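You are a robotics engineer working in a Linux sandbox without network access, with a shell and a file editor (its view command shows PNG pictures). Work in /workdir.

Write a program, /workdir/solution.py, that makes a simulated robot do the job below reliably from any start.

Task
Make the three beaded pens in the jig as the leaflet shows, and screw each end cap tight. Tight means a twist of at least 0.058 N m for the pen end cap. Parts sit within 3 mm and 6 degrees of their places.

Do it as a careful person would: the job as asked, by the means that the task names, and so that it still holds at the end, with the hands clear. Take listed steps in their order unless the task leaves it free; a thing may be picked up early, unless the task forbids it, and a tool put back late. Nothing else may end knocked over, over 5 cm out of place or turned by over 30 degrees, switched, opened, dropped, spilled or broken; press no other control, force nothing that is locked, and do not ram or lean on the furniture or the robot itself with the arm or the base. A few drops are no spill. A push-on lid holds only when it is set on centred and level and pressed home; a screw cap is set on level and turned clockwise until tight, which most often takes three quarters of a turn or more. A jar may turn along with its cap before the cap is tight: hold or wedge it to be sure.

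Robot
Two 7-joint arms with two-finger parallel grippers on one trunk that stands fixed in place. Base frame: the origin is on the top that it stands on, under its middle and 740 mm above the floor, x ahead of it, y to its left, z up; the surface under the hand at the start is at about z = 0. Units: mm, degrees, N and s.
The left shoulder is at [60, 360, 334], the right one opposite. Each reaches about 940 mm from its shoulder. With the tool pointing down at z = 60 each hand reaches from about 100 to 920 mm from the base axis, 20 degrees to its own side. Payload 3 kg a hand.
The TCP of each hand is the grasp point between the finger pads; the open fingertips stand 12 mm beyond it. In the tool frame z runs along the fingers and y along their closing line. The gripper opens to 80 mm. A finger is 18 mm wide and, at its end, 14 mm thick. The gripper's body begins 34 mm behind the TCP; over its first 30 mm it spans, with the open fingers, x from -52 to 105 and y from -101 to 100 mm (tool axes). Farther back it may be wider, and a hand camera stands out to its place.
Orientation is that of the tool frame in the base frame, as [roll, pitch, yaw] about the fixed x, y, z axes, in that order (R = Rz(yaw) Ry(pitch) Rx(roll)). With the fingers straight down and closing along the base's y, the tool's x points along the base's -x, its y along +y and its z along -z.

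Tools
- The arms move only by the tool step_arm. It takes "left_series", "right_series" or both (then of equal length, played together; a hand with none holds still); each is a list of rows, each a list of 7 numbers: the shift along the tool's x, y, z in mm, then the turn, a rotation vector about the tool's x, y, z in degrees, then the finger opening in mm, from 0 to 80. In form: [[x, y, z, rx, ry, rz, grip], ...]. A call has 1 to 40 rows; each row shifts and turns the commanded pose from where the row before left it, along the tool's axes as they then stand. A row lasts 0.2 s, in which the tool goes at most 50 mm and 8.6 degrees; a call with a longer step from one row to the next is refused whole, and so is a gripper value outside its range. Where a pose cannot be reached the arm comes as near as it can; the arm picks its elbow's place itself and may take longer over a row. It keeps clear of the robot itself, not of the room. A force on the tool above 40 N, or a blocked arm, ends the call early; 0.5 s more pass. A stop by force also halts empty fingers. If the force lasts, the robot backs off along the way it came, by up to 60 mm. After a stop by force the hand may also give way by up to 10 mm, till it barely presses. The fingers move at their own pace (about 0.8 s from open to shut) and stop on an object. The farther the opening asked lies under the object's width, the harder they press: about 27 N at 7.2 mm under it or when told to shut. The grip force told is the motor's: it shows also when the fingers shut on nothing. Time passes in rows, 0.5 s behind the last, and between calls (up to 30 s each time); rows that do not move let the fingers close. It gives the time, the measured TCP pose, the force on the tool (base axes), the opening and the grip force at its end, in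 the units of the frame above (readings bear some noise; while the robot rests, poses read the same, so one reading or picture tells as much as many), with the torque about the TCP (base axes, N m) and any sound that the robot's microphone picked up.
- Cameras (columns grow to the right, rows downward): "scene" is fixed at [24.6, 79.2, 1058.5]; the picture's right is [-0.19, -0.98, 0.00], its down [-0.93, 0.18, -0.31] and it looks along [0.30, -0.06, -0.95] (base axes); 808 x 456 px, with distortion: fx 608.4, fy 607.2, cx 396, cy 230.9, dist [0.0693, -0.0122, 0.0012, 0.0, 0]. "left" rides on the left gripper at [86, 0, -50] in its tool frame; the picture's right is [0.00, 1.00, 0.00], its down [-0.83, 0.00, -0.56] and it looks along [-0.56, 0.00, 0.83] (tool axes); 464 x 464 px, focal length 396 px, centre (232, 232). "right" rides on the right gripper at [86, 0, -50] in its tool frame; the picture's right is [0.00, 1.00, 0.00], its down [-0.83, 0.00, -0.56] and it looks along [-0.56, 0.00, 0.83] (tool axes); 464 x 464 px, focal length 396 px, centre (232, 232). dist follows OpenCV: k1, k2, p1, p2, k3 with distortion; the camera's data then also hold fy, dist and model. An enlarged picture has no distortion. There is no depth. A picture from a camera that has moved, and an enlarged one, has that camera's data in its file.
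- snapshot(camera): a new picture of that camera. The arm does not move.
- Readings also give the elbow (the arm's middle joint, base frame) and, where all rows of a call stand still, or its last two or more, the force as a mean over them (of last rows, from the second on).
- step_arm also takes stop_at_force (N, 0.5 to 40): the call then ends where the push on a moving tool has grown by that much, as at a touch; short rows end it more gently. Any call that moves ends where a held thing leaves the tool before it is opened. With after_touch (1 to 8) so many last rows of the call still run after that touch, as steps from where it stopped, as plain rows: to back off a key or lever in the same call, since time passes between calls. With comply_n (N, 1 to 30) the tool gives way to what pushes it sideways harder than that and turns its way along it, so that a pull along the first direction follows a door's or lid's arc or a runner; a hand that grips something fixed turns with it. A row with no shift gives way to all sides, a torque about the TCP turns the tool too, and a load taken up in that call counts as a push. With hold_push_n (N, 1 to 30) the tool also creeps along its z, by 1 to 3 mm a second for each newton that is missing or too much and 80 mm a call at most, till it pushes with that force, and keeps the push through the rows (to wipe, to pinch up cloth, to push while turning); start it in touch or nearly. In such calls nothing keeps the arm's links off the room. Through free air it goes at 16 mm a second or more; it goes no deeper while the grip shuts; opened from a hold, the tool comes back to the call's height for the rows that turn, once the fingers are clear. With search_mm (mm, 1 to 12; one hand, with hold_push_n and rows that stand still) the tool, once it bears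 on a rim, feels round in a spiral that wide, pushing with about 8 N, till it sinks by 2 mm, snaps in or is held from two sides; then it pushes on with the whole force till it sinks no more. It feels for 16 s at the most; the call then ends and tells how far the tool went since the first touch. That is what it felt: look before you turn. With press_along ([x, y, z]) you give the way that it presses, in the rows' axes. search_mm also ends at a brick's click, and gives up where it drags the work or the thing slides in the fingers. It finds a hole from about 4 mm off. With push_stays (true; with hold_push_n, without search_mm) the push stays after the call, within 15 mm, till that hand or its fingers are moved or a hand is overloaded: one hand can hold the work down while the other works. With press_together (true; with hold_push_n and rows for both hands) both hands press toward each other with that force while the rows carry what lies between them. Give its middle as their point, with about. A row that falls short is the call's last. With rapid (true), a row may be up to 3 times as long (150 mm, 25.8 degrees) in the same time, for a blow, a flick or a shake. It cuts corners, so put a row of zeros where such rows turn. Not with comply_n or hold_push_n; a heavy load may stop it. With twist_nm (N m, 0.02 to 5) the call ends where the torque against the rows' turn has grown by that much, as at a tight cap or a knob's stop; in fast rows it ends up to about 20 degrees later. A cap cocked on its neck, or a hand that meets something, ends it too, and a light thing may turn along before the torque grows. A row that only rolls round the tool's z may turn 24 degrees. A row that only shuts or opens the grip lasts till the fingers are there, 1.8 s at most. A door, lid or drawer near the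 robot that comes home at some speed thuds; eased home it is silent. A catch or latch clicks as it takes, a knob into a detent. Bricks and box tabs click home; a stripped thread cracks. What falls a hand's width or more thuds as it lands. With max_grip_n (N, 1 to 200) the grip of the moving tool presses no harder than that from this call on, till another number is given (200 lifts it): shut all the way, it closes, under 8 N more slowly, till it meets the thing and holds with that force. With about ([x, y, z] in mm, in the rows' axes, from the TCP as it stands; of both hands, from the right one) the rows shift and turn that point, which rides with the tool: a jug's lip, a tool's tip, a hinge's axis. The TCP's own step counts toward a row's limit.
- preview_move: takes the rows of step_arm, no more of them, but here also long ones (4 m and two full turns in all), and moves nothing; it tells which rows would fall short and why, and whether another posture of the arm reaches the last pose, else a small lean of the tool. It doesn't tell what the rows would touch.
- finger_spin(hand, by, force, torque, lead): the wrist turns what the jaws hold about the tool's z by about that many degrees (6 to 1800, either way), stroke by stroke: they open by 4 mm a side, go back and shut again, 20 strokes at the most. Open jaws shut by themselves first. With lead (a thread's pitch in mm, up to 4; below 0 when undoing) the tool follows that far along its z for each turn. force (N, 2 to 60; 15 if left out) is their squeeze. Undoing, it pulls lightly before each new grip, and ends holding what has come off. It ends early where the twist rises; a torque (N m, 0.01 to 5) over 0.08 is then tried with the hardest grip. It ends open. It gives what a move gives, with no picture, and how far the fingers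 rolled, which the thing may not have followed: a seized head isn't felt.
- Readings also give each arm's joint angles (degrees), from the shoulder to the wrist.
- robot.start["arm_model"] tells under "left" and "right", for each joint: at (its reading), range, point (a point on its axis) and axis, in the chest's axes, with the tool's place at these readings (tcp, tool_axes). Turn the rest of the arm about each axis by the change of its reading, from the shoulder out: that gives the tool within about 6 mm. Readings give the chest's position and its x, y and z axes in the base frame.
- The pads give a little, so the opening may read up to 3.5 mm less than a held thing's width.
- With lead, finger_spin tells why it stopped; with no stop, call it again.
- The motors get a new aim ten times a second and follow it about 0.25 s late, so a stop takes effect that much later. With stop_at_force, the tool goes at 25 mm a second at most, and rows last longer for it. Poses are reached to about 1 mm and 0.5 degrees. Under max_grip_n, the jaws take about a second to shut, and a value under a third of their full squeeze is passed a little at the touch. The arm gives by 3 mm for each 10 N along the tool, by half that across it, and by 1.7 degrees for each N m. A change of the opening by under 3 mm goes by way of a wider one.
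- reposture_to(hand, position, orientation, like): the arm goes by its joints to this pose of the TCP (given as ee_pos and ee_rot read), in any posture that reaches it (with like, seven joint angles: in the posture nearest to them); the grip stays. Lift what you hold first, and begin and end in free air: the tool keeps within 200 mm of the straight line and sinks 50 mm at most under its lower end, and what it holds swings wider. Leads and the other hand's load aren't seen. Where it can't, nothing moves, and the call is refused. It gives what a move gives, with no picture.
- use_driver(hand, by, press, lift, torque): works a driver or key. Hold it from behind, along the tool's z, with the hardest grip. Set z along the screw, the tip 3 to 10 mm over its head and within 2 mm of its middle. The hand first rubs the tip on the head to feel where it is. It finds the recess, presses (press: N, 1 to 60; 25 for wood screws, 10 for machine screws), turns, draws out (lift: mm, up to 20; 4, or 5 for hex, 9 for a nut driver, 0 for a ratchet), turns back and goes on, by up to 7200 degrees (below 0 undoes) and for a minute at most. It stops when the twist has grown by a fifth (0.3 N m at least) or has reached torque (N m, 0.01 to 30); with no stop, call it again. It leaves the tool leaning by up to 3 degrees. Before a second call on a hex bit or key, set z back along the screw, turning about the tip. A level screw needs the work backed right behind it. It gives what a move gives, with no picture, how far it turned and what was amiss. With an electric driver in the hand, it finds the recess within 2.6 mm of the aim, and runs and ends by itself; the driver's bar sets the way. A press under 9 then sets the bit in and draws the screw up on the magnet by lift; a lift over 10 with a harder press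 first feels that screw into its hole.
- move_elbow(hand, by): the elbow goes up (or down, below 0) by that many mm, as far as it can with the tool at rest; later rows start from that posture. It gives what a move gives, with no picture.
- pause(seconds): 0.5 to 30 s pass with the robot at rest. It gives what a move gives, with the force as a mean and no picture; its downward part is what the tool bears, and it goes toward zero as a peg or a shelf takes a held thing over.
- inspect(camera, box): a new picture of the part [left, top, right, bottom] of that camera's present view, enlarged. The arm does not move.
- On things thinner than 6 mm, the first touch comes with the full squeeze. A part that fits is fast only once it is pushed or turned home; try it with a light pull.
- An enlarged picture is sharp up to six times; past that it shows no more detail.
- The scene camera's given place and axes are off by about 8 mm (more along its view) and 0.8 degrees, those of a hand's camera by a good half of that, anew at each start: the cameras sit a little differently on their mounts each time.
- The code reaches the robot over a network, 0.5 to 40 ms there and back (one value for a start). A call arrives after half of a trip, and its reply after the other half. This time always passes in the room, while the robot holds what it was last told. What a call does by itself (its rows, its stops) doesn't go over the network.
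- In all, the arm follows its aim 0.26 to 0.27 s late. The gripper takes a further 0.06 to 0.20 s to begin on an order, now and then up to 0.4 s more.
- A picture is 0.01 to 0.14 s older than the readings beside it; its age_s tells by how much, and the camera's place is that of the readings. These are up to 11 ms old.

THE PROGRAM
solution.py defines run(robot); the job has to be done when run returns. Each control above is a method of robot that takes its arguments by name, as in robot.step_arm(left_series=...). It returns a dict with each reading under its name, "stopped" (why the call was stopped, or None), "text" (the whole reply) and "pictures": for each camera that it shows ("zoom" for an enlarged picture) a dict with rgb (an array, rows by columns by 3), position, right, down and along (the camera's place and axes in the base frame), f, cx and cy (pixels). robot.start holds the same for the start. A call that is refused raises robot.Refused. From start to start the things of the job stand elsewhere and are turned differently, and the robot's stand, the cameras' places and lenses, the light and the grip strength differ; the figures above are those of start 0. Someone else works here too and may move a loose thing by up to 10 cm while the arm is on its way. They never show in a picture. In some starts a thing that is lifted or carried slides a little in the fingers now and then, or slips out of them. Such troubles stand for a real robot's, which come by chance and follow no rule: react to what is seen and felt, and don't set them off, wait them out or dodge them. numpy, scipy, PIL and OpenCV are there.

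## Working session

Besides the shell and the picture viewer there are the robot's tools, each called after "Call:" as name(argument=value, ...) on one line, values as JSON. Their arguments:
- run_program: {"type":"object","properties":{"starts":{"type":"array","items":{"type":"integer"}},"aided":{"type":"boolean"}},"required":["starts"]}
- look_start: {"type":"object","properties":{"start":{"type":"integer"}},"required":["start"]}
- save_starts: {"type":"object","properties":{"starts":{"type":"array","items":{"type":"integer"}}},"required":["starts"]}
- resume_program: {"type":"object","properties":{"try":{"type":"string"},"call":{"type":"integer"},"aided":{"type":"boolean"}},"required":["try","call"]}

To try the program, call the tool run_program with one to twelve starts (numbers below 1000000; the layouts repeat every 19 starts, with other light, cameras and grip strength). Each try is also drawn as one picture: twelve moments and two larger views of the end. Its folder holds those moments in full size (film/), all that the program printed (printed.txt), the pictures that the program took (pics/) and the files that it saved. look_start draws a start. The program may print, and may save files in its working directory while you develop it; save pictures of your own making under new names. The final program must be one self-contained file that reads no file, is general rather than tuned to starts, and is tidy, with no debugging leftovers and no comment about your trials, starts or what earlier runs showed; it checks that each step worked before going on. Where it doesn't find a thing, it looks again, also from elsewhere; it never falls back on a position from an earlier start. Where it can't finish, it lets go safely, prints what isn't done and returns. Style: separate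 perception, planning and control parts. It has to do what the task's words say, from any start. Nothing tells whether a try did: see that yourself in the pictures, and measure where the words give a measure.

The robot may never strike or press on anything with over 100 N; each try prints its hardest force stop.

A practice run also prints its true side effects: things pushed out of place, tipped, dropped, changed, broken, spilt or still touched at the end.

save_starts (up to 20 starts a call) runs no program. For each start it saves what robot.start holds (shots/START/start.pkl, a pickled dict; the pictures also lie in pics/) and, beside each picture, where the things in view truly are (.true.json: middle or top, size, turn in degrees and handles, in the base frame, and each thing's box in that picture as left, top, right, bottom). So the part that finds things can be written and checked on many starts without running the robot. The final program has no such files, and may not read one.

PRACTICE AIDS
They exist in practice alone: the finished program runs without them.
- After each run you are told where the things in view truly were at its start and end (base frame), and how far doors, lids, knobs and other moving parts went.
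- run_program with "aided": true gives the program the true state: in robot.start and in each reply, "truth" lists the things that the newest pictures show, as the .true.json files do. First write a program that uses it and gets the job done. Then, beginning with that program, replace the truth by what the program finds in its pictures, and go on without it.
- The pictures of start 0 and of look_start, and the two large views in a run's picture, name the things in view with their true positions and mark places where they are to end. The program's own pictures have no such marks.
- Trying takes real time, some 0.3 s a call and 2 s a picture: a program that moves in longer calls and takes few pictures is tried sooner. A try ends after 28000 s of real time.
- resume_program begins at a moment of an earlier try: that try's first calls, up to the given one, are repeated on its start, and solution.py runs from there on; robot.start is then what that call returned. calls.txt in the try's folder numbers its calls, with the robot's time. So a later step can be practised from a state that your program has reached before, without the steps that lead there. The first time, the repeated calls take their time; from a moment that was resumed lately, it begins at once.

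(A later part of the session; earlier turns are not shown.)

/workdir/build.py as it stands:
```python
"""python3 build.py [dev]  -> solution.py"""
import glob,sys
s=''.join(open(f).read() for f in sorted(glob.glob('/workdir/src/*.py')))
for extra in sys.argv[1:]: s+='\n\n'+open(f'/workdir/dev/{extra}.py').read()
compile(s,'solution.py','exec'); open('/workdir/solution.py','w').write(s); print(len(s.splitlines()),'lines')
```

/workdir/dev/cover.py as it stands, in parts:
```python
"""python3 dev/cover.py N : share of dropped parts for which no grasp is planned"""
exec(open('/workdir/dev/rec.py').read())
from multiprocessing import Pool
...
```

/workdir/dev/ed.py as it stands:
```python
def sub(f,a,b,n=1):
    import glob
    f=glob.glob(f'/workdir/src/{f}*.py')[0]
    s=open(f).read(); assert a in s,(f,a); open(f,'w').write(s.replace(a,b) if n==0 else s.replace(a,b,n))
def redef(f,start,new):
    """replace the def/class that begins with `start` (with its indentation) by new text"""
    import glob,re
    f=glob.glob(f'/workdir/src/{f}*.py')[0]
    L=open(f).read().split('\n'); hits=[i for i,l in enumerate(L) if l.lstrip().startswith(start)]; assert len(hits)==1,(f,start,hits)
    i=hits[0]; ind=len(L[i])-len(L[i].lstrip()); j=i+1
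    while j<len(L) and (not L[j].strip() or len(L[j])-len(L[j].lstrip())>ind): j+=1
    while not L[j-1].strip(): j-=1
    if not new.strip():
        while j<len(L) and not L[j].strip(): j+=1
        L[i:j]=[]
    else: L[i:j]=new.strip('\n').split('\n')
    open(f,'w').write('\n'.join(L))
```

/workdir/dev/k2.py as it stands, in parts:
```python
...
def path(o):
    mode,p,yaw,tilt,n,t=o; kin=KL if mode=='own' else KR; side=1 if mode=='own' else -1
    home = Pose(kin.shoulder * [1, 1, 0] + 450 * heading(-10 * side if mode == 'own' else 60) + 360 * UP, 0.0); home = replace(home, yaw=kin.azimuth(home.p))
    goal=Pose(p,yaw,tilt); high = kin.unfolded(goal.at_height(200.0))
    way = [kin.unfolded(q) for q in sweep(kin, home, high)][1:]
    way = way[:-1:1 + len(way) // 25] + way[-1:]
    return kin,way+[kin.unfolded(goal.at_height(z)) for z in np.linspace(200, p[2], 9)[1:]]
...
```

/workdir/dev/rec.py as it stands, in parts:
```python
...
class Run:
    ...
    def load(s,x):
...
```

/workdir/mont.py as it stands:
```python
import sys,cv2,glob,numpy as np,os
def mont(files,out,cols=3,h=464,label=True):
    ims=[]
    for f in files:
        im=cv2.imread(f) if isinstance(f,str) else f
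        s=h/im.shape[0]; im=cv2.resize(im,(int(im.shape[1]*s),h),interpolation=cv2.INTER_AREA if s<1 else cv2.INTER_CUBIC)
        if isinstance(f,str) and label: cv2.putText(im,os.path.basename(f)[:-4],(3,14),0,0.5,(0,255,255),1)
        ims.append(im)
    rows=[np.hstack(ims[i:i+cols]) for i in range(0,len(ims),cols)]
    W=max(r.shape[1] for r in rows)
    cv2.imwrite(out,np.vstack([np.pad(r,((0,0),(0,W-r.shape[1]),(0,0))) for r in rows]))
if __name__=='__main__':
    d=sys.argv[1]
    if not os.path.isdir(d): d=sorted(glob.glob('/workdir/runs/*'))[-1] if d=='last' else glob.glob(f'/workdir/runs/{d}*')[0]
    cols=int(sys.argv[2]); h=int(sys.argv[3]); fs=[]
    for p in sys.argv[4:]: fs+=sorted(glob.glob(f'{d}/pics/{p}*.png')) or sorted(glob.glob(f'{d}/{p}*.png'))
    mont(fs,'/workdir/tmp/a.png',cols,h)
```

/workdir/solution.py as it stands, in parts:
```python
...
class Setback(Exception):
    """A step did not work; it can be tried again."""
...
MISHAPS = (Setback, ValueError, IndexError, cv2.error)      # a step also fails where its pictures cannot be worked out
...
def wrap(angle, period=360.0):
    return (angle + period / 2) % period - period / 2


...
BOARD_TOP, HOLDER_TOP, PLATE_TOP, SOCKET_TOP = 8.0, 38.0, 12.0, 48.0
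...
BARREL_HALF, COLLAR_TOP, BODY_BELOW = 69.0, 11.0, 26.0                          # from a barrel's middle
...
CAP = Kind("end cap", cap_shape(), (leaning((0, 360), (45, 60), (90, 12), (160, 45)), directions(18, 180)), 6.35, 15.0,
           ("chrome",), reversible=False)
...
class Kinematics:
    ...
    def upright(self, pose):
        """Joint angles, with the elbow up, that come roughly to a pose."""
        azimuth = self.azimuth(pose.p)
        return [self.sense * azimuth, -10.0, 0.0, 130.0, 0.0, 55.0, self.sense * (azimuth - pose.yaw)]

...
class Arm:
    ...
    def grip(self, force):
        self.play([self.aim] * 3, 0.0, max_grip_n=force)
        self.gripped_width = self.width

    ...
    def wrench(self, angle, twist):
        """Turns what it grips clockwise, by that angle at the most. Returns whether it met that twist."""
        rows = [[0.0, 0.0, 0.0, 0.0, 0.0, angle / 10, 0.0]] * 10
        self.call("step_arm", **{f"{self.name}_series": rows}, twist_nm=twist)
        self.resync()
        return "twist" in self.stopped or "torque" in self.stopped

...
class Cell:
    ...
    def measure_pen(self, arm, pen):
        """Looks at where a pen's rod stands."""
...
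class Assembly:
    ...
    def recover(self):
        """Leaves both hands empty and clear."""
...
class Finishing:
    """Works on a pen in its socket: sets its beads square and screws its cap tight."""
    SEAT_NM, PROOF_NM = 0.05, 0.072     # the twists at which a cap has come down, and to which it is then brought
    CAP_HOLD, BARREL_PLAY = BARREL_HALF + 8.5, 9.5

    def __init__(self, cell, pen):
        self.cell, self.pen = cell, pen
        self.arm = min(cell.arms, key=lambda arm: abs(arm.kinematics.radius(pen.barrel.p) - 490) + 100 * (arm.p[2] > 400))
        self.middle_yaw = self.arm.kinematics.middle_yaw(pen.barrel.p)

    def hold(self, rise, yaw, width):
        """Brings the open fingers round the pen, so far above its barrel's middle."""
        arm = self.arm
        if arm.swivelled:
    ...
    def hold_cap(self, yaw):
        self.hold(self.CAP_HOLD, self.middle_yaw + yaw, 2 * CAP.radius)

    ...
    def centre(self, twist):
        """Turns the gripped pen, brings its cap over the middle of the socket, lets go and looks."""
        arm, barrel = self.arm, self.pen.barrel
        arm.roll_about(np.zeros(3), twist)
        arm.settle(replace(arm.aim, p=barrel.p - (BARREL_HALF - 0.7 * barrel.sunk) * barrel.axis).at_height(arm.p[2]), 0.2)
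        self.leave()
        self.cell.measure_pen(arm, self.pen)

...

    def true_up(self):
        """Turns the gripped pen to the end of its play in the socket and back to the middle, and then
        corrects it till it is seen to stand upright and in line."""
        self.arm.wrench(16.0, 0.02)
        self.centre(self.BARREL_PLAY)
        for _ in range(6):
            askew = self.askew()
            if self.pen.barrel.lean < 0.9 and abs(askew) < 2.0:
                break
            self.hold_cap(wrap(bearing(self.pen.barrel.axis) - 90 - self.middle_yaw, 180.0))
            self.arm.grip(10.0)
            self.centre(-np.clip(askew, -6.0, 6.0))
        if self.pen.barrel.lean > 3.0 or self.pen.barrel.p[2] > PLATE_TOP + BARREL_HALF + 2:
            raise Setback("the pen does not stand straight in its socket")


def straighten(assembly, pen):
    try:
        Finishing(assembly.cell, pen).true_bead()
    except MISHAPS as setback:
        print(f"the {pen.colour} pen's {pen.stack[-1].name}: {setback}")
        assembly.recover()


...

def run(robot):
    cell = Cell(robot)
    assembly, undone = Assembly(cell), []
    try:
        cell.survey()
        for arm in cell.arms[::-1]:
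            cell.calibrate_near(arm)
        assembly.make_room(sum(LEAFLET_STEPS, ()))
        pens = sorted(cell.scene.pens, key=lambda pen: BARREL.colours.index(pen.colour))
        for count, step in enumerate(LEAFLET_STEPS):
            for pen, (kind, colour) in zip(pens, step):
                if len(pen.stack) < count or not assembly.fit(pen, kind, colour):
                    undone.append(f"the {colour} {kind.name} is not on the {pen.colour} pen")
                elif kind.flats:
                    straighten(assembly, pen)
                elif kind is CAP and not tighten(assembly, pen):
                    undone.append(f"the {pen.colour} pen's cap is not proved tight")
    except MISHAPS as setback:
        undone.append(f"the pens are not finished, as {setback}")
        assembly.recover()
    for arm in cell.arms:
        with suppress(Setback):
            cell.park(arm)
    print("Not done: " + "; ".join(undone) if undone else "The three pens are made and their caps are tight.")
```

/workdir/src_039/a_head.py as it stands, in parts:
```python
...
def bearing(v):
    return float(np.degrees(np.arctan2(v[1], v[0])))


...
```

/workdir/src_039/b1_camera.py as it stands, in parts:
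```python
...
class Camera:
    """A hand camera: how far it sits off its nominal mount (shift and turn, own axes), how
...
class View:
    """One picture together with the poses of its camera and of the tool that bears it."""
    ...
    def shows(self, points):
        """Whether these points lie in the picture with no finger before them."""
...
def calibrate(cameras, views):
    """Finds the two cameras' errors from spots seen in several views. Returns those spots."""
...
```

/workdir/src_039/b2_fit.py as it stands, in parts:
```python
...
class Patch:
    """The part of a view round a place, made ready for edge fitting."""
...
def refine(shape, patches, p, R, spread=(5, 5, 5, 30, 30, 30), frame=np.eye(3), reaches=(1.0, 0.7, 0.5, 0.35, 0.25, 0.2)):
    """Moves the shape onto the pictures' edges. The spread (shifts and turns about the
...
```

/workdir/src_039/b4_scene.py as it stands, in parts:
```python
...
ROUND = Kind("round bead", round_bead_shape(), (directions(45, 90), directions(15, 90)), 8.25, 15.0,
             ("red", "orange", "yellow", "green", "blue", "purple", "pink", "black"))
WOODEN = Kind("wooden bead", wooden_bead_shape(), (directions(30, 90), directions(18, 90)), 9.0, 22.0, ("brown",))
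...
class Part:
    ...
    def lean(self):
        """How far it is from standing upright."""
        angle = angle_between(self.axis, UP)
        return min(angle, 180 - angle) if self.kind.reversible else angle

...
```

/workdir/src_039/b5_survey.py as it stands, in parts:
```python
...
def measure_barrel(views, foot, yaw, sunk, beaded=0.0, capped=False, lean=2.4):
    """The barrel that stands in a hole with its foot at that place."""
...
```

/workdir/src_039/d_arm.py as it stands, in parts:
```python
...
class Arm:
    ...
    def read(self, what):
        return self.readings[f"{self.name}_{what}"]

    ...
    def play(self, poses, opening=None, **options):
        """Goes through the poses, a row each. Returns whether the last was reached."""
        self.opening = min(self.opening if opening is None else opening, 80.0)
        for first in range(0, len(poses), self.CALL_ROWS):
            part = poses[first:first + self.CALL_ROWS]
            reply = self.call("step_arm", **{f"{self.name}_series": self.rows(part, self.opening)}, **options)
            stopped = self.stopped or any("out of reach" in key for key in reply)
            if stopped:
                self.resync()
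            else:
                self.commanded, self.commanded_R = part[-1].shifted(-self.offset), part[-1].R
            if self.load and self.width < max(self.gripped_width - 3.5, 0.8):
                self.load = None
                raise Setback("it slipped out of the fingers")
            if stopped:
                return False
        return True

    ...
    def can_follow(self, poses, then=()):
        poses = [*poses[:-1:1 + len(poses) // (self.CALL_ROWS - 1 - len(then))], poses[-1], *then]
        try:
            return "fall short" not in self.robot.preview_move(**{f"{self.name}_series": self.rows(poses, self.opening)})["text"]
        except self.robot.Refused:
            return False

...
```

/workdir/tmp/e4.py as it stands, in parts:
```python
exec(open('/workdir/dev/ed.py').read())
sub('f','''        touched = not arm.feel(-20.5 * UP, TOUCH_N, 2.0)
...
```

View /workdir/tmp/end1.png

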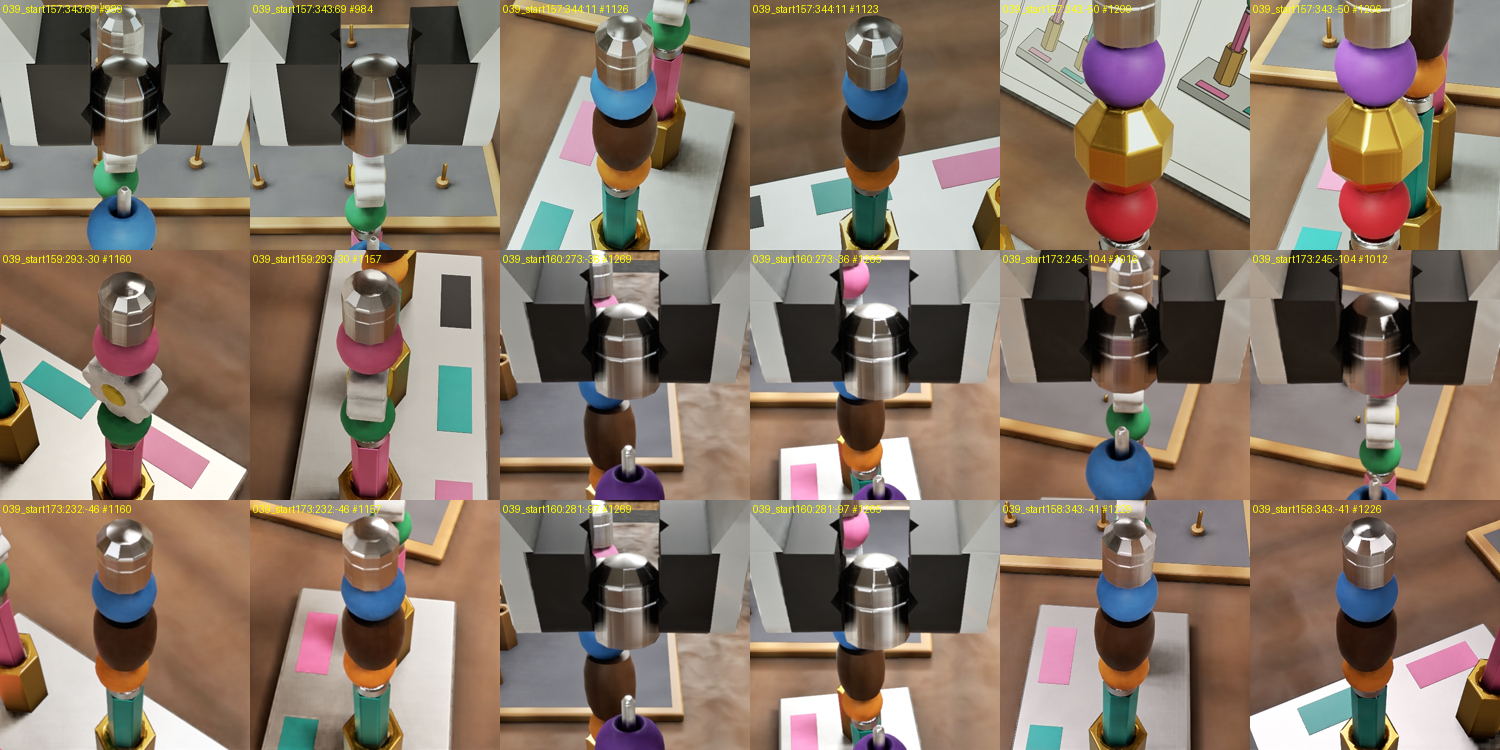

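View /workdir/runs/039_start157/film.png

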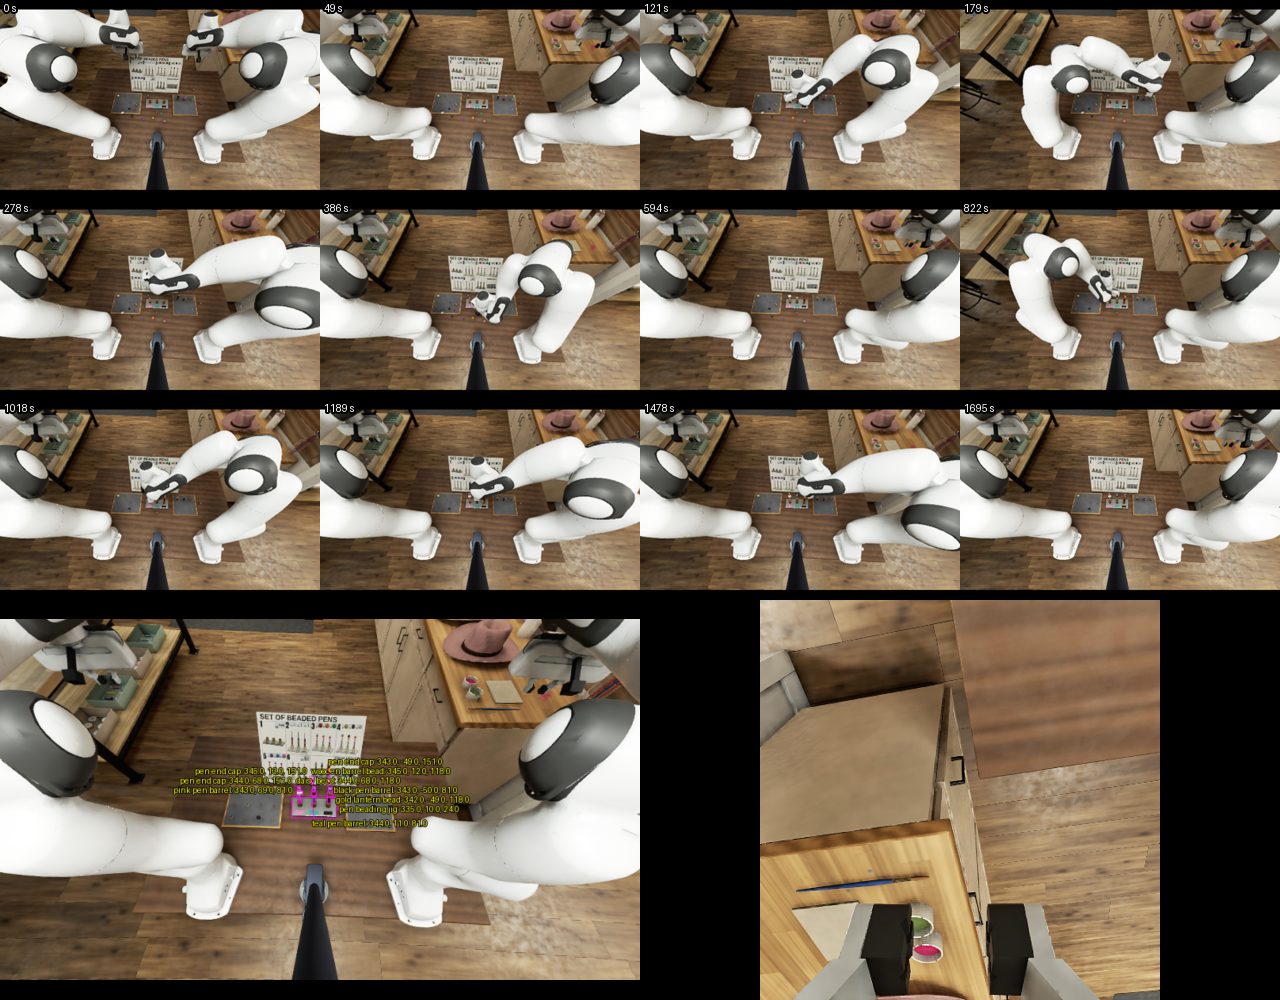

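```bash
cd /workdir && cat src/b1_camera.py | sed -n 1,142p; sed -n 1010,1092p runs/039_start157/calls.txt | awk '{printf "%s:%s ", $1,$4}' | sed 's/step_arm/S/g; s/preview_move/p/g; s/inspect/I/g'; ls runs/039_start157/pics | grep png | sort -n | tail -45 | tr '\n' ' '; cat runs/039_start157/pics/1126_zoom.json; grep -h "centre ->" runs/036_*/log.txt | sed 's/.*twist/twist/' | cut -c1-150 | head -70
```

```text
# ======================================================================================
# Perception: cameras
# ======================================================================================

class Camera:
    """A hand camera: how far it sits off its nominal mount (shift and turn, own axes), how
    well that is known, and how far its arm's frame lies off the common one."""

    def __init__(self):
        self.error, self.doubt, self.arm_offset = np.zeros(6), 9.0, np.zeros(3)


class View:
    """One picture together with the poses of its camera and of the tool that bears it."""

    def __init__(self, picture, camera, opening):
        self.rgb, self.camera, self.opening = np.asarray(picture["rgb"], np.uint8), camera, opening
        self.f, self.centre = float(picture["f"]), np.array([picture["cx"], picture["cy"]]) - 0.5
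        u, _, vt = np.linalg.svd(np.column_stack([picture["right"], picture["down"], picture["along"]]))
        self.nominal = np.array(picture["position"], float), u @ vt
        self.place()

    def place(self):
        position, axes = self.nominal
        self.eye = position + self.camera.arm_offset + axes @ self.camera.error[:3]
        self.axes = axes @ turn(self.camera.error[3:])
        self.tool_R = axes @ CAMERA_AXES.T
        self.tool_p = position + self.camera.arm_offset - self.tool_R @ CAMERA_AT

    def depth(self, points):
        return (np.asarray(points, float) - self.eye) @ self.axes[:, 2]

    def project(self, points):
        local = (np.asarray(points, float) - self.eye) @ self.axes
        return self.centre + self.f * local[..., :2] / np.maximum(local[..., 2:], 1.0)

    def rays(self, pixels):
        flat = (np.asarray(pixels, float) - self.centre) / self.f
        return unit(np.concatenate([flat, np.ones_like(flat[..., :1])], -1) @ self.axes.T)

    def on_level(self, pixels, z):
        rays = self.rays(pixels)
        return self.eye + rays * ((z - self.eye[2]) / np.minimum(rays[..., 2:], -1e-3))

    def shows(self, points):
        """Whether these points lie in the picture with no finger before them."""
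        pixels, doubt = self.project(points), self.camera.doubt
        inside = ((pixels >= 2) & (pixels <= np.array(self.rgb.shape[1::-1]) - 3)).all(-1)
        eye, ray = (self.eye - self.tool_p) @ self.tool_R, (points - self.eye) @ self.tool_R
        inward, onward = np.maximum(-ray[..., 0], 1e-6), np.maximum(ray[..., 2], 1e-6)
        enter = (eye[0] - 9.0 - doubt) / inward
        leave = np.minimum(np.minimum((eye[0] + 11.0) / inward, (12.0 + doubt - eye[2]) / onward), 1.0)
        return inside & ((leave < enter) | (np.abs(eye[1] + leave * ray[..., 1]) < self.opening / 2 - doubt))


def match_features(views):
    """Pairs of views with the pixels at which both show the same spots."""
    sift, found = cv2.SIFT_create(900, contrastThreshold=0.015, enable_precise_upscale=True), []
    for view in views:
        rows, columns = np.indices(view.rgb.shape[:2])
        mask = view.shows(view.eye + 400 * view.rays(np.dstack([columns, rows]))).astype(np.uint8)
        points, descriptors = sift.detectAndCompute(cv2.cvtColor(view.rgb, cv2.COLOR_RGB2GRAY), mask)
        found.append((np.array([point.pt for point in points]), descriptors))
    pairs = []
    for i, (points_i, descriptors_i) in enumerate(found):
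        for j, (points_j, descriptors_j) in enumerate(found[:i]):
            if min(len(points_i), len(points_j)) < 8 or np.linalg.norm(views[i].eye - views[j].eye) < 40:
                continue
            good = np.array([(a.queryIdx, a.trainIdx) for a, b in cv2.BFMatcher().knnMatch(descriptors_i, descriptors_j, k=2)
                             if a.distance < 0.75 * b.distance])
            if len(good) >= 6:
                pairs.append((views[i], views[j], points_i[good[:, 0]], points_j[good[:, 1]]))
    return pairs


def epipolar_errors(a, b, pixels_a, pixels_b):
    base, rays_b = unit(b.eye - a.eye), b.rays(pixels_b)
    normal_a, normal_b = cross(base, a.rays(pixels_a)), cross(base, rays_b)
    return a.f * (normal_a * rays_b).sum(1) / np.sqrt((normal_a ** 2 + normal_b ** 2).sum(1))


def triangulate(a, b, pixels_a, pixels_b):
    rays_a, rays_b = a.rays(pixels_a), b.rays(pixels_b)
    across = cross(rays_a, rays_b)
    reach = (cross(b.eye - a.eye, rays_b) * across).sum(1) / np.maximum((across ** 2).sum(1), 1e-9)
    return a.eye + rays_a * reach[:, None]


def calibrate(cameras, views):
    """Finds the two cameras' errors from spots seen in several views. Returns those spots."""
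    pairs = match_features(views)
    spread = np.array(2 * [12.0, 12.0, 12.0, 1.0, 1.0, 1.0] + 3 * [0.7])

    def errors(x):
        for camera, error, sign in zip(cameras, (x[:6], x[6:12]), (0.5, -0.5)):
            camera.error, camera.arm_offset = error, sign * x[12:]
        for view in views:
            view.place()
        return [epipolar_errors(*pair) for pair in pairs]

    x = np.zeros(15)
    for scale in (5.0, 2.0, 0.8, 0.4, 0.25):
        kept = [np.abs(error) < 4 * scale for error in errors(x)]
        pairs = [(a, b, pa[keep], pb[keep]) for (a, b, pa, pb), keep in zip(pairs, kept) if keep.sum() >= 5]
        x = optimize.least_squares(lambda x: np.concatenate([*errors(x), 0.25 * x / spread]), x,
                                   loss="soft_l1", f_scale=scale, max_nfev=4).x
    errors(x)
    for camera in cameras:
        camera.doubt = 3.0
    return np.vstack([np.zeros((0, 3))] + [triangulate(*pair) for pair in pairs])


def calibrate_near(camera, sightings, middle):
    """Refines a camera's error from close views of known places, given as (view, place,
    pixel). The places may be turned together about their middle. Returns whether they agree."""
    start, spread = np.concatenate([camera.error, camera.arm_offset, [0.0]]), np.array([3, 3, 3, 0.5, 0.5, 0.5, 2, 2, 2, 1])

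    def errors(x):
        camera.error, camera.arm_offset, R = x[:6], x[6:9], turn(x[9] * UP)
        for view, _, _ in sightings:
            view.place()
        return np.concatenate([(view.project(middle + R @ (place - middle)) - pixel) * view.depth(place) / view.f
                               for view, place, pixel in sightings] + [0.15 * (x - start) / spread])

    x = optimize.least_squares(errors, start, loss="soft_l1", f_scale=0.2).x
    agree = np.abs(errors(x)).mean() < 0.6
    errors(x if agree else start)
    camera.doubt = 0.8 if agree else camera.doubt
    return agree


def stitch(whole, quarters):
    """One fine picture from the enlarged quarters of a picture, evened out to its brightness."""
    rows = np.asarray(whole["rgb"]).shape[0] // 2
    evened = []
    for (i, j), quarter in zip(product((0, 1), repeat=2), quarters):
        wanted = np.asarray(whole["rgb"])[i * rows:(i + 1) * rows, j * rows:(j + 1) * rows].mean((0, 1))
        rgb = np.asarray(quarter["rgb"], np.float32)
        evened.append(np.clip(rgb * wanted / np.maximum(rgb.mean((0, 1)), 1.0), 0, 255).astype(np.uint8))
    return {**quarters[0], "rgb": np.vstack([np.hstack(evened[:2]), np.hstack(evened[2:])])}
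1010:S 1011:S 1012:S 1013:S 1014:S 1015:S 1016:S 1017:S 1018:S 1019:S 1020:S 1021:S 1022:S 1023:S 1024:S 1025:S 1026:S 1027:S 1028:p 1029:S 1030:I 1031:p 1032:S 1033:I 1034:p 1035:S 1036:I 1037:p 1038:S 1039:I 1040:p 1041:S 1042:p 1043:S 1044:S 1045:S 1046:S 1047:S 1048:S 1049:S 1050:S 1051:S 1052:S 1053:S 1054:S 1055:S 1056:S 1057:S 1058:S 1059:S 1060:S 1061:S 1062:S 1063:p 1064:S 1065:I 1066:p 1067:S 1068:I 1069:p 1070:S 1071:I 1072:p 1073:S 1074:I 1075:p 1076:S 1077:p 1078:S 1079:I 1080:S 1081:S 1082:S 1083:S 1084:S 1085:S 1086:S 1087:S 1088:pause 1089:S 1090:pause 1091:I 1092:p 977_zoom.png 980_zoom.png 983_zoom.png 984_zoom.png 989_zoom.png 1002_zoom.png 1005_zoom.png 1008_zoom.png 1042_zoom.png 1045_zoom.png 1048_zoom.png 1051_zoom.png 1054_zoom.png 1087_zoom.png 1090_zoom.png 1093_zoom.png 1096_zoom.png 1123_zoom.png 1126_zoom.png 1129_zoom.png 1132_zoom.png 1137_zoom.png 1149_zoom.png 1152_zoom.png 1155_zoom.png 1156_zoom.png 1160_zoom.png 1172_zoom.png 1176_zoom.png 1179_zoom.png 1211_zoom.png 1214_zoom.png 1217_zoom.png 1220_zoom.png 1223_zoom.png 1254_zoom.png 1257_zoom.png 1260_zoom.png 1264_zoom.png 1267_zoom.png 1270_zoom.png 1290_zoom.png 1293_zoom.png 1296_zoom.png 1299_zoom.png {"position": [368.7, -72.0, 245.2], "right": [-0.9567, -0.2913, -0.0009], "down": [-0.241, 0.79, 0.5638], "along": [-0.1635, 0.5395, -0.826], "f": 1031.2, "cx": 255.5, "cy": 247.6, "age_s": 0.097}twist 9.5 lean 2.19 dir -145 [341, 19, 81]t2 [340, 18, 99]t2 [340, 19, 118]t178 [339, 18, 136]t2 [339, 18, 151]t2 jig -90 pink barrel z81.0 y30 green 
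twist 0.9 lean 1.41 dir -164 [342, 20, 81]t1 [341, 19, 99]t1 [340, 20, 118]t179 [340, 20, 136]t1 [340, 19, 151]t1 jig -90 pink barrel z81.0 y31 green 
twist -0.5 lean 1.24 dir 177 [342, 20, 81]t1 [341, 20, 99]t1 [340, 20, 118]t179 [340, 20, 136]t1 [340, 20, 151]t1 jig -90 pink barrel z81.0 y31 green 
twist -0.1 lean 0.15 dir 127 [343, 20, 81]t0 [343, 19, 99]t0 [343, 20, 118]t180 [343, 20, 136]t0 [343, 20, 151]t0 jig -90 pink barrel z81.0 y31 green 
twist 9.5 lean 0.26 dir -155 [343, -40, 81]t0 [343, -40, 99]t0 [342, -40, 118]t0 [343, -40, 136]t0 [343, -40, 151]t0 jig -90 teal barrel z81.0 y30 ora
twist 9.5 lean 1.78 dir -120 [342, -101, 81]t2 [342, -102, 99]t2 [342, -102, 118]t2 [341, -103, 136]t2 [341, -103, 151]t2 jig -90 lack barrel z81.0 y-
twist 9.5 lean 0.24 dir -26 [303, -66, 81]t0 [303, -66, 99]t0 [303, -67, 118]t0 [303, -67, 136]t0 [304, -66, 151]t0 jig -177 pink barrel z81.0 y3 gree
twist 9.5 lean 0.20 dir 128 [244, -69, 81]t0 [243, -69, 99]t0 [243, -69, 118]t0 [243, -68, 136]t0 [243, -69, 151]t0 jig -177 teal barrel z81.0 y4 oran
twist 9.5 lean 0.40 dir -96 [183, -73, 81]t0 [184, -74, 99]t180 [183, -73, 118]t0 [183, -74, 136]t0 [183, -74, 151]t0 jig -177 lack barrel z81.0 y-177
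twist 9.5 lean 1.91 dir 106 [342, 71, 81]t2 [342, 72, 99]t2 [343, 72, 118]t2 [342, 73, 136]t2 [342, 74, 151]t2 jig -90 pink barrel z81.0 y-150 green b
twist 1.6 lean 0.06 dir 179 [343, 70, 81]t0 [342, 70, 99]t0 [343, 69, 118]t0 [343, 69, 136]t0 [343, 70, 151]t0 jig -90 pink barrel z81.0 y-148 green b
twist 9.5 lean 0.29 dir 11 [343, 10, 81]t0 [343, 9, 99]t0 [344, 9, 118]t0 [344, 9, 136]t0 [344, 10, 151]t0 jig -90 teal barrel z81.0 y25 orange bead z
twist 4.9 lean 0.34 dir 65 [343, 10, 81]t0 [343, 10, 99]t0 [344, 10, 118]t0 [344, 10, 136]t0 [343, 10, 151]t0 jig -90 teal barrel z81.0 y30 orange bea
twist 9.5 lean 1.81 dir 67 [344, -49, 81]t2 [344, -48, 99]t2 [345, -48, 118]t2 [345, -47, 136]t2 [344, -47, 151]t2 jig -90 lack barrel z81.0 y30 red b
twist 1.0 lean 0.21 dir 58 [343, -50, 81]t0 [343, -50, 99]t0 [343, -50, 118]t0 [343, -50, 136]t0 [343, -50, 151]t0 jig -90 lack barrel z81.0 y30 red b
twist 9.5 lean 0.25 dir -95 [343, 20, 81]t0 [344, 20, 99]t0 [343, 21, 118]t180 [343, 20, 136]t0 [343, 20, 151]t0 jig -90 pink barrel z81.0 y-150 green
twist 9.5 lean 1.71 dir 25 [344, -39, 81]t2 [345, -39, 99]t2 [346, -38, 118]t2 [346, -38, 136]t2 [346, -38, 151]t2 jig -90 teal barrel z81.0 y30 orang
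twist -0.2 lean 0.39 dir -35 [343, -40, 81]t0 [344, -40, 99]t0 [344, -39, 118]t0 [344, -40, 136]t0 [344, -40, 151]t0 jig -90 teal barrel z81.0 y30 ora
twist 9.5 lean 0.79 dir -1 [343, -100, 81]t1 [343, -101, 99]t1 [344, -100, 118]t1 [344, -100, 136]t1 [344, -100, 151]t1 jig -90 lack barrel z81.0 y-30
twist 3.0 lean 0.66 dir -3 [343, -100, 81]t0 [343, -101, 99]t0 [344, -100, 118]t1 [344, -100, 136]t1 [344, -100, 151]t0 jig -90 lack barrel z81.0 y-27
twist 9.5 lean 0.45 dir 102 [181, 50, 81]t0 [181, 51, 99]t0 [180, 51, 118]t0 [180, 51, 136]t0 [181, 50, 151]t0 jig 1 pink barrel z81.0 y0 green bead z
twist 9.5 lean 1.41 dir 174 [240, 50, 81]t1 [239, 50, 99]t1 [238, 50, 118]t1 [238, 51, 136]t1 [238, 50, 151]t1 jig 1 teal barrel z81.0 y1 orange bead 
twist -1.5 lean 0.18 dir -175 [241, 50, 81]t0 [240, 50, 99]t0 [240, 50, 118]t0 [240, 50, 136]t0 [241, 50, 151]t0 jig 1 teal barrel z81.0 y-1 orange be
twist 9.5 lean 0.22 dir -111 [301, 51, 81]t0 [302, 50, 99]t0 [301, 51, 118]t0 [301, 51, 136]t0 [301, 50, 151]t0 jig 1 lack barrel z81.0 y-180 red bead
twist 9.5 lean 1.54 dir -112 [342, -31, 81]t1 [342, -31, 99]t1 [342, -31, 118]t1 [342, -32, 136]t1 [342, -33, 151]t1 jig -90 pink barrel z81.0 y30 gre
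twist -2.9 lean 0.30 dir -137 [343, -30, 81]t0 [343, -30, 99]t0 [343, -29, 118]t0 [343, -29, 136]t0 [343, -30, 151]t0 jig -90 pink barrel z81.0 y27 gr
twist 9.5 lean 0.19 dir 59 [343, -90, 81]t0 [344, -89, 99]t0 [344, -90, 118]t0 [344, -90, 136]t0 [343, -90, 151]t0 jig -90 teal barrel z81.0 y30 orang
twist 9.5 lean 2.07 dir 5 [369, -79, 81]t2 [369, -80, 99]t2 [370, -80, 118]t178 [370, -79, 136]t2 [372, -79, 151]t2 jig -175 pink barrel z81.0 y5 gree
twist 1.4 lean 1.73 dir -165 [366, -80, 81]t2 [365, -80, 99]t2 [364, -80, 118]t178 [364, -80, 136]t2 [364, -80, 151]t2 jig -175 pink barrel z81.0 y6 g
twist 0.5 lean 2.09 dir 28 [369, -78, 81]t2 [369, -78, 99]t2 [369, -78, 118]t178 [370, -78, 136]t2 [371, -77, 151]t2 jig -175 pink barrel z81.0 y5 gre
twist 1.6 lean 0.29 dir 20 [368, -79, 81]t0 [367, -80, 99]t0 [367, -80, 118]t180 [367, -79, 136]t0 [368, -79, 151]t0 jig -175 pink barrel z81.0 y7 gre
twist 9.5 lean 0.27 dir 53 [308, -85, 81]t0 [309, -84, 99]t0 [308, -85, 118]t0 [307, -85, 136]t0 [308, -85, 151]t0 jig -175 teal barrel z81.0 y7 orang
twist 9.5 lean 1.24 dir 125 [248, -90, 81]t1 [247, -89, 99]t1 [247, -88, 118]t1 [247, -88, 136]t1 [247, -88, 151]t1 jig -175 lack barrel z81.0 y6 red 
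twist 9.5 lean 1.29 dir 180 [342, 120, 81]t1 [341, 119, 99]t1 [340, 120, 118]t1 [340, 119, 136]t1 [340, 120, 151]t1 jig -90 pink barrel z81.0 y31 gree
twist 0.3 lean 0.25 dir 169 [343, 120, 81]t0 [343, 120, 99]t0 [342, 120, 118]t0 [342, 120, 136]t0 [343, 120, 151]t0 jig -90 pink barrel z81.0 y31 gree
twist 9.5 lean 1.48 dir -4 [344, 60, 81]t1 [346, 60, 99]t1 [346, 60, 118]t1 [346, 60, 136]t1 [346, 60, 151]t1 jig -90 teal barrel z81.0 y-30 orange be
twist 0.3 lean 0.22 dir 4 [343, 60, 81]t0 [344, 60, 99]t0 [344, 60, 118]t0 [344, 60, 136]t0 [344, 60, 151]t0 jig -90 teal barrel z81.0 y-30 orange bea
twist 9.5 lean 0.30 dir -87 [343, 0, 81]t0 [343, 1, 99]t0 [342, 0, 118]t0 [343, 0, 136]t0 [343, 0, 151]t0 jig -90 lack barrel z81.0 y30 red bead z99.0
twist 9.5 lean 1.91 dir 95 [343, -78, 81]t2 [343, -77, 99]t2 [343, -76, 118]t2 [343, -76, 136]t2 [343, -76, 151]t2 jig -90 pink barrel z81.0 y30 green
twist -2.4 lean 0.29 dir 33 [343, -80, 81]t0 [343, -79, 99]t0 [343, -79, 118]t0 [344, -79, 136]t0 [343, -79, 151]t0 jig -90 pink barrel z81.0 y28 gree
twist 9.5 lean 0.38 dir -102 [343, -140, 81]t0 [343, -141, 99]t0 [344, -141, 118]t0 [343, -141, 136]t0 [343, -141, 151]t0 jig -90 teal barrel z81.0 y3
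twist 9.5 lean 0.09 dir -101 [343, -200, 81]t0 [343, -200, 99]t0 [343, -200, 118]t0 [343, -200, 136]t0 [343, -200, 151]t0 jig -90 lack barrel z81.0 y-
twist 9.5 lean 0.25 dir 61 [343, -30, 81]t0 [344, -29, 99]t0 [343, -29, 118]t0 [343, -29, 136]t0 [343, -29, 151]t0 jig -90 pink barrel z81.0 y30 green
twist 9.5 lean 1.77 dir 18 [344, -90, 81]t2 [345, -89, 99]t178 [346, -89, 118]t2 [347, -89, 136]t2 [346, -89, 151]t2 jig -90 teal barrel z81.0 y30 ora
twist -0.2 lean 0.84 dir 51 [344, -89, 81]t1 [344, -88, 99]t179 [344, -88, 118]t1 [345, -88, 136]t1 [344, -88, 151]t1 jig -90 teal barrel z81.0 y30 or
twist 9.5 lean 0.56 dir 21 [344, -150, 81]t0 [344, -150, 99]t0 [344, -150, 118]t0 [345, -150, 136]t0 [344, -150, 151]t0 jig -90 lack barrel z81.0 y-30
twist -2.1 lean 0.40 dir 12 [343, -150, 81]t0 [343, -151, 99]t0 [344, -150, 118]t0 [344, -150, 136]t0 [343, -150, 151]t0 jig -90 lack barrel z81.0 y-3
```

```bash
cd /workdir && cat > tmp/lean.py <<'EOF'
exec(open('/workdir/dev/rec.py').read())
import json
d='/workdir/runs/039_start157/pics/'
cams={'left':Camera(),'right':Camera()}
def view(name,cam,opening=80):
    j=json.load(open(d+name+'.json')); j['rgb']=cv2.imread(d+name+'.png')[:,:,::-1].copy(); return View(j,cam,opening)
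names=sorted((os.path.basename(f)[:-4] for f in glob.glob(d+'*.png')),key=lambda s:int(s.split('_')[0]))
whole=[n for n in names if 'zoom' not in n and not n.startswith('000')][:16]
calibrate(list(cams.values()),[view(n,cams[n.split('_')[1]]) for n in whole])
for c in cams.values(): c.doubt=0.8; print(c.error,c.arm_offset)
for label,ns,xy in (('pink last',(965,968),(343,70)),('teal 1st',(1087,1090),(343,10)),('teal 2nd',(1093,1096),(343,10)),('teal last',(1123,1126),(343,10)),('black last',(1290,1293),(343,-50))):
    for h,c in cams.items():
        try:
            vs=[view(f'{n}_zoom',c,21) for n in ns]
            b=measure_barrel(vs,np.array([*xy,12.0]),30,36,52,True)
            print(label,h,b.p,b.tip,'lean %.2f dir %.0f sup %.2f'%(b.lean,bearing(b.axis),b.support))
        except Exception as e: print(label,h,repr(e)[:60])
print([n for n in names if 930<int(n.split('_')[0])<980])
EOF
time python3 tmp/lean.py; python3 - <<'EOF'
from PIL import Image,ImageDraw
ns=[1087,1090,1093,1096,1123,1126,1149,1152,1155,1156,1160,1172,1176,1179,1211,1214,1217,1220,1223,1254,1257,1260,1264,1267,1270,1290,1293,1296]
out=Image.new('RGB',(1540,880))
for i,n in enumerate(ns):
    t=Image.open(f'/workdir/runs/039_start157/pics/{n}_zoom.png').convert('RGB').rotate(180).resize((220,220)); ImageDraw.Draw(t).text((3,3),str(n),fill='yellow'); out.paste(t,(220*(i%7),220*(i//7)))
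out.save('/workdir/tmp/a.png')
EOF
```

```text
[-1.29  0.49 -3.53  0.28 -0.23 -0.06] [-0.51  0.13 -0.01]
[ 1.87  1.45  1.91 -0.31  0.37  0.07] [ 0.51 -0.13  0.01]
pink last left FileNotFoundError(2, 'No such file or directory')
pink last right FileNotFoundError(2, 'No such file or directory')
teal 1st left [346.61  11.64  80.14] [348.75  10.06 149.09] lean 2.21 dir -36 sup 0.31
teal 1st right [344.27  11.56  83.63] [344.68  13.16 152.61] lean 1.37 dir 76 sup 0.58
teal 2nd left [344.19   8.09  81.4 ] [343.45   6.65 150.38] lean 1.34 dir -117 sup 0.30
teal 2nd right [344.41  10.9   80.44] [344.85  12.5  149.42] lean 1.37 dir 75 sup 0.68
teal last left [345.35  12.28  80.5 ] [347.83  14.02 149.44] lean 2.52 dir 35 sup 0.31
teal last right [343.89   9.95  80.63] [344.15  10.38 149.62] lean 0.41 dir 58 sup 0.70
black last left [344.91 -52.15  78.37] [344.28 -53.18 147.36] lean 1.00 dir -121 sup 0.39
black last right [343.58 -49.76  80.34] [343.62 -49.27 149.34] lean 0.40 dir 86 sup 0.71
['947_zoom', '950_zoom', '953_zoom', '956_zoom', '959_zoom', '962_zoom', '970_zoom', '977_zoom']
real	0m6.846s
user	0m7.016s
sys	0m0.201s
```

View /workdir/tmp/a.png

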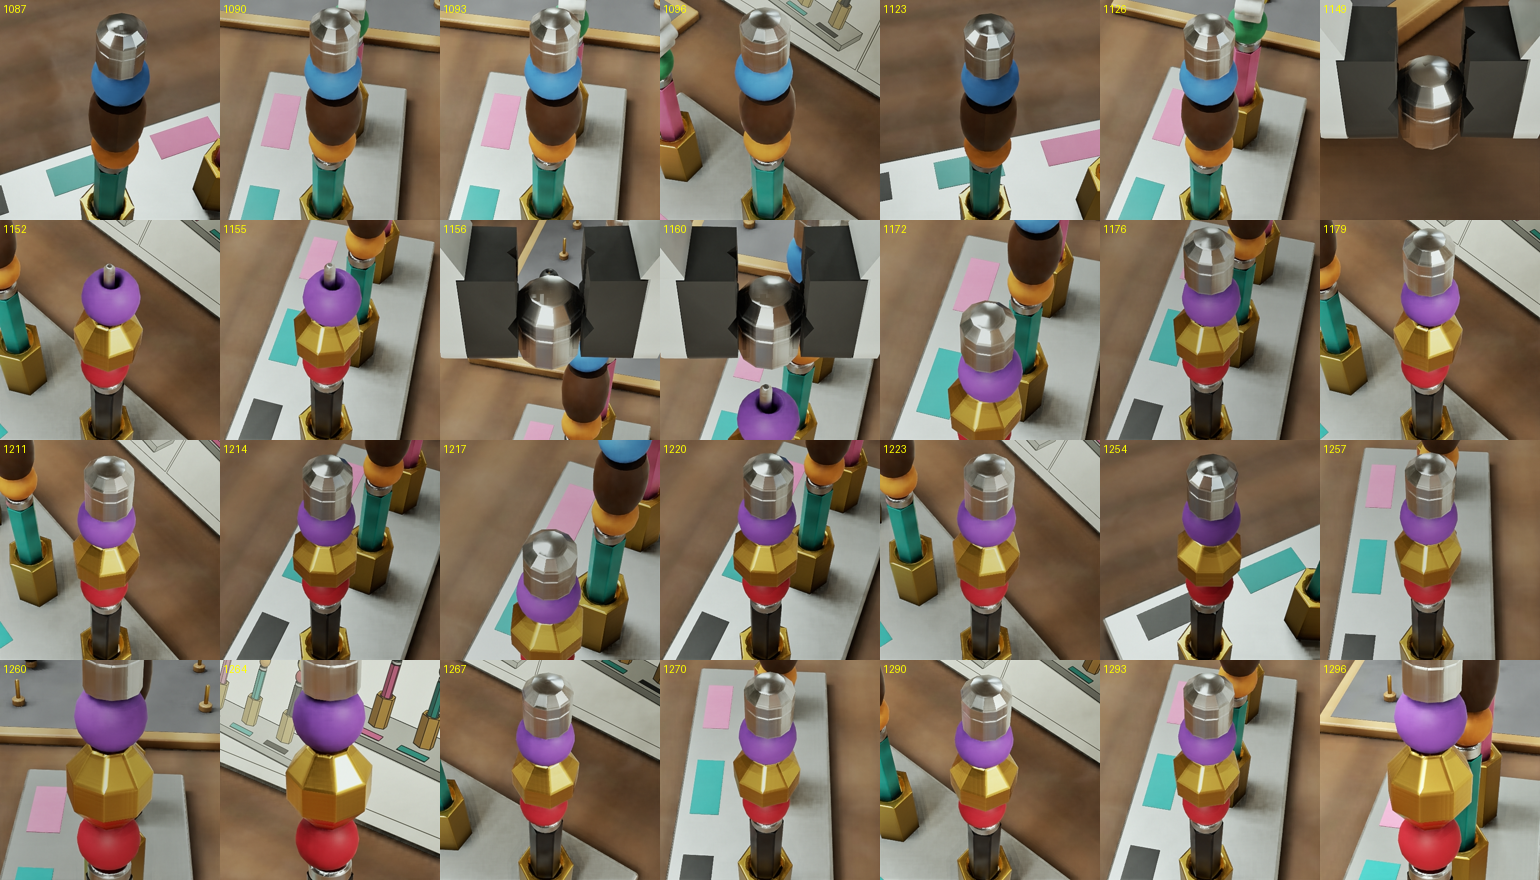

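```bash
cd /workdir && cat > tmp/lean2.py <<'EOF'
exec(open('/workdir/tmp/lean.py').read().split("for label")[0])
c=cams['right']
for n in (1096,1123,1126,1152,1155,1156,1172,1176,1179,1211,1214,1217,1220,1223,1257,1290,1293,1296):
    v=view(f'{n}_zoom',c,21); row=[]
    for kind,z in ((ROUND,98.7),(WOODEN,117.2),(ROUND,135.7)):
        p=np.array([344,10.5,z])
        if not v.shows(p): row.append(' '*26); continue
        f=refine(kind.shape,[Patch(v,p,16)],p,np.eye(3),spread=(3,3,0.01,0.1,0.1,0.1),reaches=(2,1.2,0.8,0.5,0.3))
        row.append(f'{f.p[0]:6.1f} {f.p[1]:5.1f} sup {f.support:.2f}    ')
    print(n,v.eye.round(),*row)
EOF
python3 tmp/lean2.py
```

```text
[-1.29  0.49 -3.53  0.28 -0.23 -0.06] [-0.51  0.13 -0.01]
[ 1.87  1.45  1.91 -0.31  0.37  0.07] [ 0.51 -0.13  0.01]
1096 [278. -43. 244.]  344.1  10.7 sup 0.16      345.2  11.7 sup 0.39      343.3  11.1 sup 0.27    
1123 [426. -11. 244.]  344.6  10.5 sup 0.29      344.9  10.4 sup 0.46      344.3  10.9 sup 0.47    
1126 [367. -70. 244.]  344.8  10.4 sup 0.30      344.9  10.2 sup 0.47      344.2  10.5 sup 0.48    
1152 [ 284. -108.  244.]                                                                                 
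1155 [ 364. -131.  245.]  344.9   9.6 sup 0.27                                                          
1156 [ 364. -131.  245.]  345.0   9.0 sup 0.16      344.9  10.0 sup 0.57      345.7  10.0 sup 0.31    
1172 [ 363. -131.  276.]  344.5  10.3 sup 0.31      344.5  10.4 sup 0.69                               
1176 [ 364. -131.  245.]  344.5   9.8 sup 0.18                                                          
1179 [ 283. -108.  244.]                                                                                 
1211 [ 291. -116.  244.]  344.0   9.9 sup 0.22      344.3  10.3 sup 0.88                               
1214 [ 375. -128.  244.]  344.7  10.2 sup 0.30                                                          
1217 [ 374. -129.  275.]  344.5  10.5 sup 0.37      344.6  10.3 sup 0.55                               
1220 [ 375. -128.  244.]  344.6  10.4 sup 0.30                                                          
1223 [ 291. -116.  244.]  343.8   9.5 sup 0.25      344.2  10.0 sup 0.91                               
1257 [ 347. -134.  244.]  344.0   9.1 sup 0.13                                                          
1290 [ 278. -102.  244.]                                                                                 
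1293 [ 357. -132.  244.]  344.8   9.1 sup 0.09                                                          
1296 [ 365. -169.  207.]  345.4  11.8 sup 0.23      345.6  11.9 sup 0.55                               
```

```bash
cd /workdir && python3 - <<'EOF'
exec(open('/workdir/dev/ed.py').read())
sub('f','''    CAP_HOLD, BARREL_PLAY = BARREL_HALF + 8.5, 9.5
''','''    CAP_HOLD, BARREL_PLAY = BARREL_HALF + 8.5, 9.5
    UPRIGHT = 0.9                       # the most that a finished pen may lean
''')
redef('f','def true_up(','''
    def true_up(self):
        """Turns the gripped pen to the end of its play in the socket and back to the middle."""
        self.arm.wrench(16.0, 0.02)
        self.centre(self.BARREL_PLAY)
        self.correct()

    def has_tipped(self):
        self.cell.measure_pen(self.arm, self.pen)
        return self.pen.barrel.lean >= self.UPRIGHT

    def correct(self):
        """Corrects the pen till it is seen to stand upright and in line."""
        for _ in range(6):
            askew = self.askew()
            if self.pen.barrel.lean < self.UPRIGHT and abs(askew) < 2.0:
                break
            self.hold_cap(wrap(bearing(self.pen.barrel.axis) - 90 - self.middle_yaw, 180.0))
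            self.arm.grip(10.0)
            self.centre(-np.clip(askew, -6.0, 6.0))
        if self.pen.barrel.lean > 3.0 or self.pen.barrel.p[2] > PLATE_TOP + BARREL_HALF + 2:
            raise Setback("the pen does not stand straight in its socket")
''')
sub('f','''def run(robot):
''','''def look_over(assembly, pens):
    """Rights the capped pens that have tipped during the work on their neighbours, till all are seen upright."""
    for _ in range(3):
        all_upright = True
        for pen in pens:
            finishing = Finishing(assembly.cell, pen)
            try:
                if finishing.has_tipped():
                    all_upright = False
                    finishing.correct()
            except MISHAPS as setback:
                print(f"the {pen.colour} pen: {setback}")
                all_upright = False
                assembly.recover()
        if all_upright:
            return


def run(robot):
''')
sub('f','''                    undone.append(f"the {pen.colour} pen's cap is not proved tight")
''','''                    undone.append(f"the {pen.colour} pen's cap is not proved tight")
        look_over(assembly, [pen for pen in pens if CAP in pen.stack])
''')
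EOF
python3 build.py && diff -r src src_039; md5sum solution.py; python3 -c "
import runpy; g=runpy.run_path('/workdir/solution.py'); F=g['Finishing']; print(F.UPRIGHT,[m for m in vars(F) if not m.startswith('_')])"
```

```text
2614 lines
diff -r src/f_job.py src_039/f_job.py
211d210
<     UPRIGHT = 0.9                       # the most that a finished pen may lean
316c315,316
<         """Turns the gripped pen to the end of its play in the socket and back to the middle."""
---
>         """Turns the gripped pen to the end of its play in the socket and back to the middle, and then
>         corrects it till it is seen to stand upright and in line."""
319,326d318
<         self.correct()
< 
<     def has_tipped(self):
<         self.cell.measure_pen(self.arm, self.pen)
<         return self.pen.barrel.lean >= self.UPRIGHT
< 
<     def correct(self):
<         """Corrects the pen till it is seen to stand upright and in line."""
329c321
<             if self.pen.barrel.lean < self.UPRIGHT and abs(askew) < 2.0:
---
>             if self.pen.barrel.lean < 0.9 and abs(askew) < 2.0:
366,383d357
< def look_over(assembly, pens):
<     """Rights the capped pens that have tipped during the work on their neighbours, till all are seen upright."""
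<     for _ in range(3):
<         all_upright = True
<         for pen in pens:
<             finishing = Finishing(assembly.cell, pen)
<             try:
<                 if finishing.has_tipped():
<                     all_upright = False
<                     finishing.correct()
<             except MISHAPS as setback:
<                 print(f"the {pen.colour} pen: {setback}")
<                 all_upright = False
<                 assembly.recover()
<         if all_upright:
<             return
< 
< 
401d374
<         look_over(assembly, [pen for pen in pens if CAP in pen.stack])
f9bfe33c2802a4d5a3bf5d275d512f7c  solution.py
0.9 ['SEAT_NM', 'PROOF_NM', 'CAP_HOLD', 'BARREL_PLAY', 'UPRIGHT', 'hold', 'hold_cap', 'leave', 'skew', 'true_bead', 'spin_down', 'screw_down', 'prove', 'centre', 'askew', 'true_up', 'has_tipped', 'correct']
```

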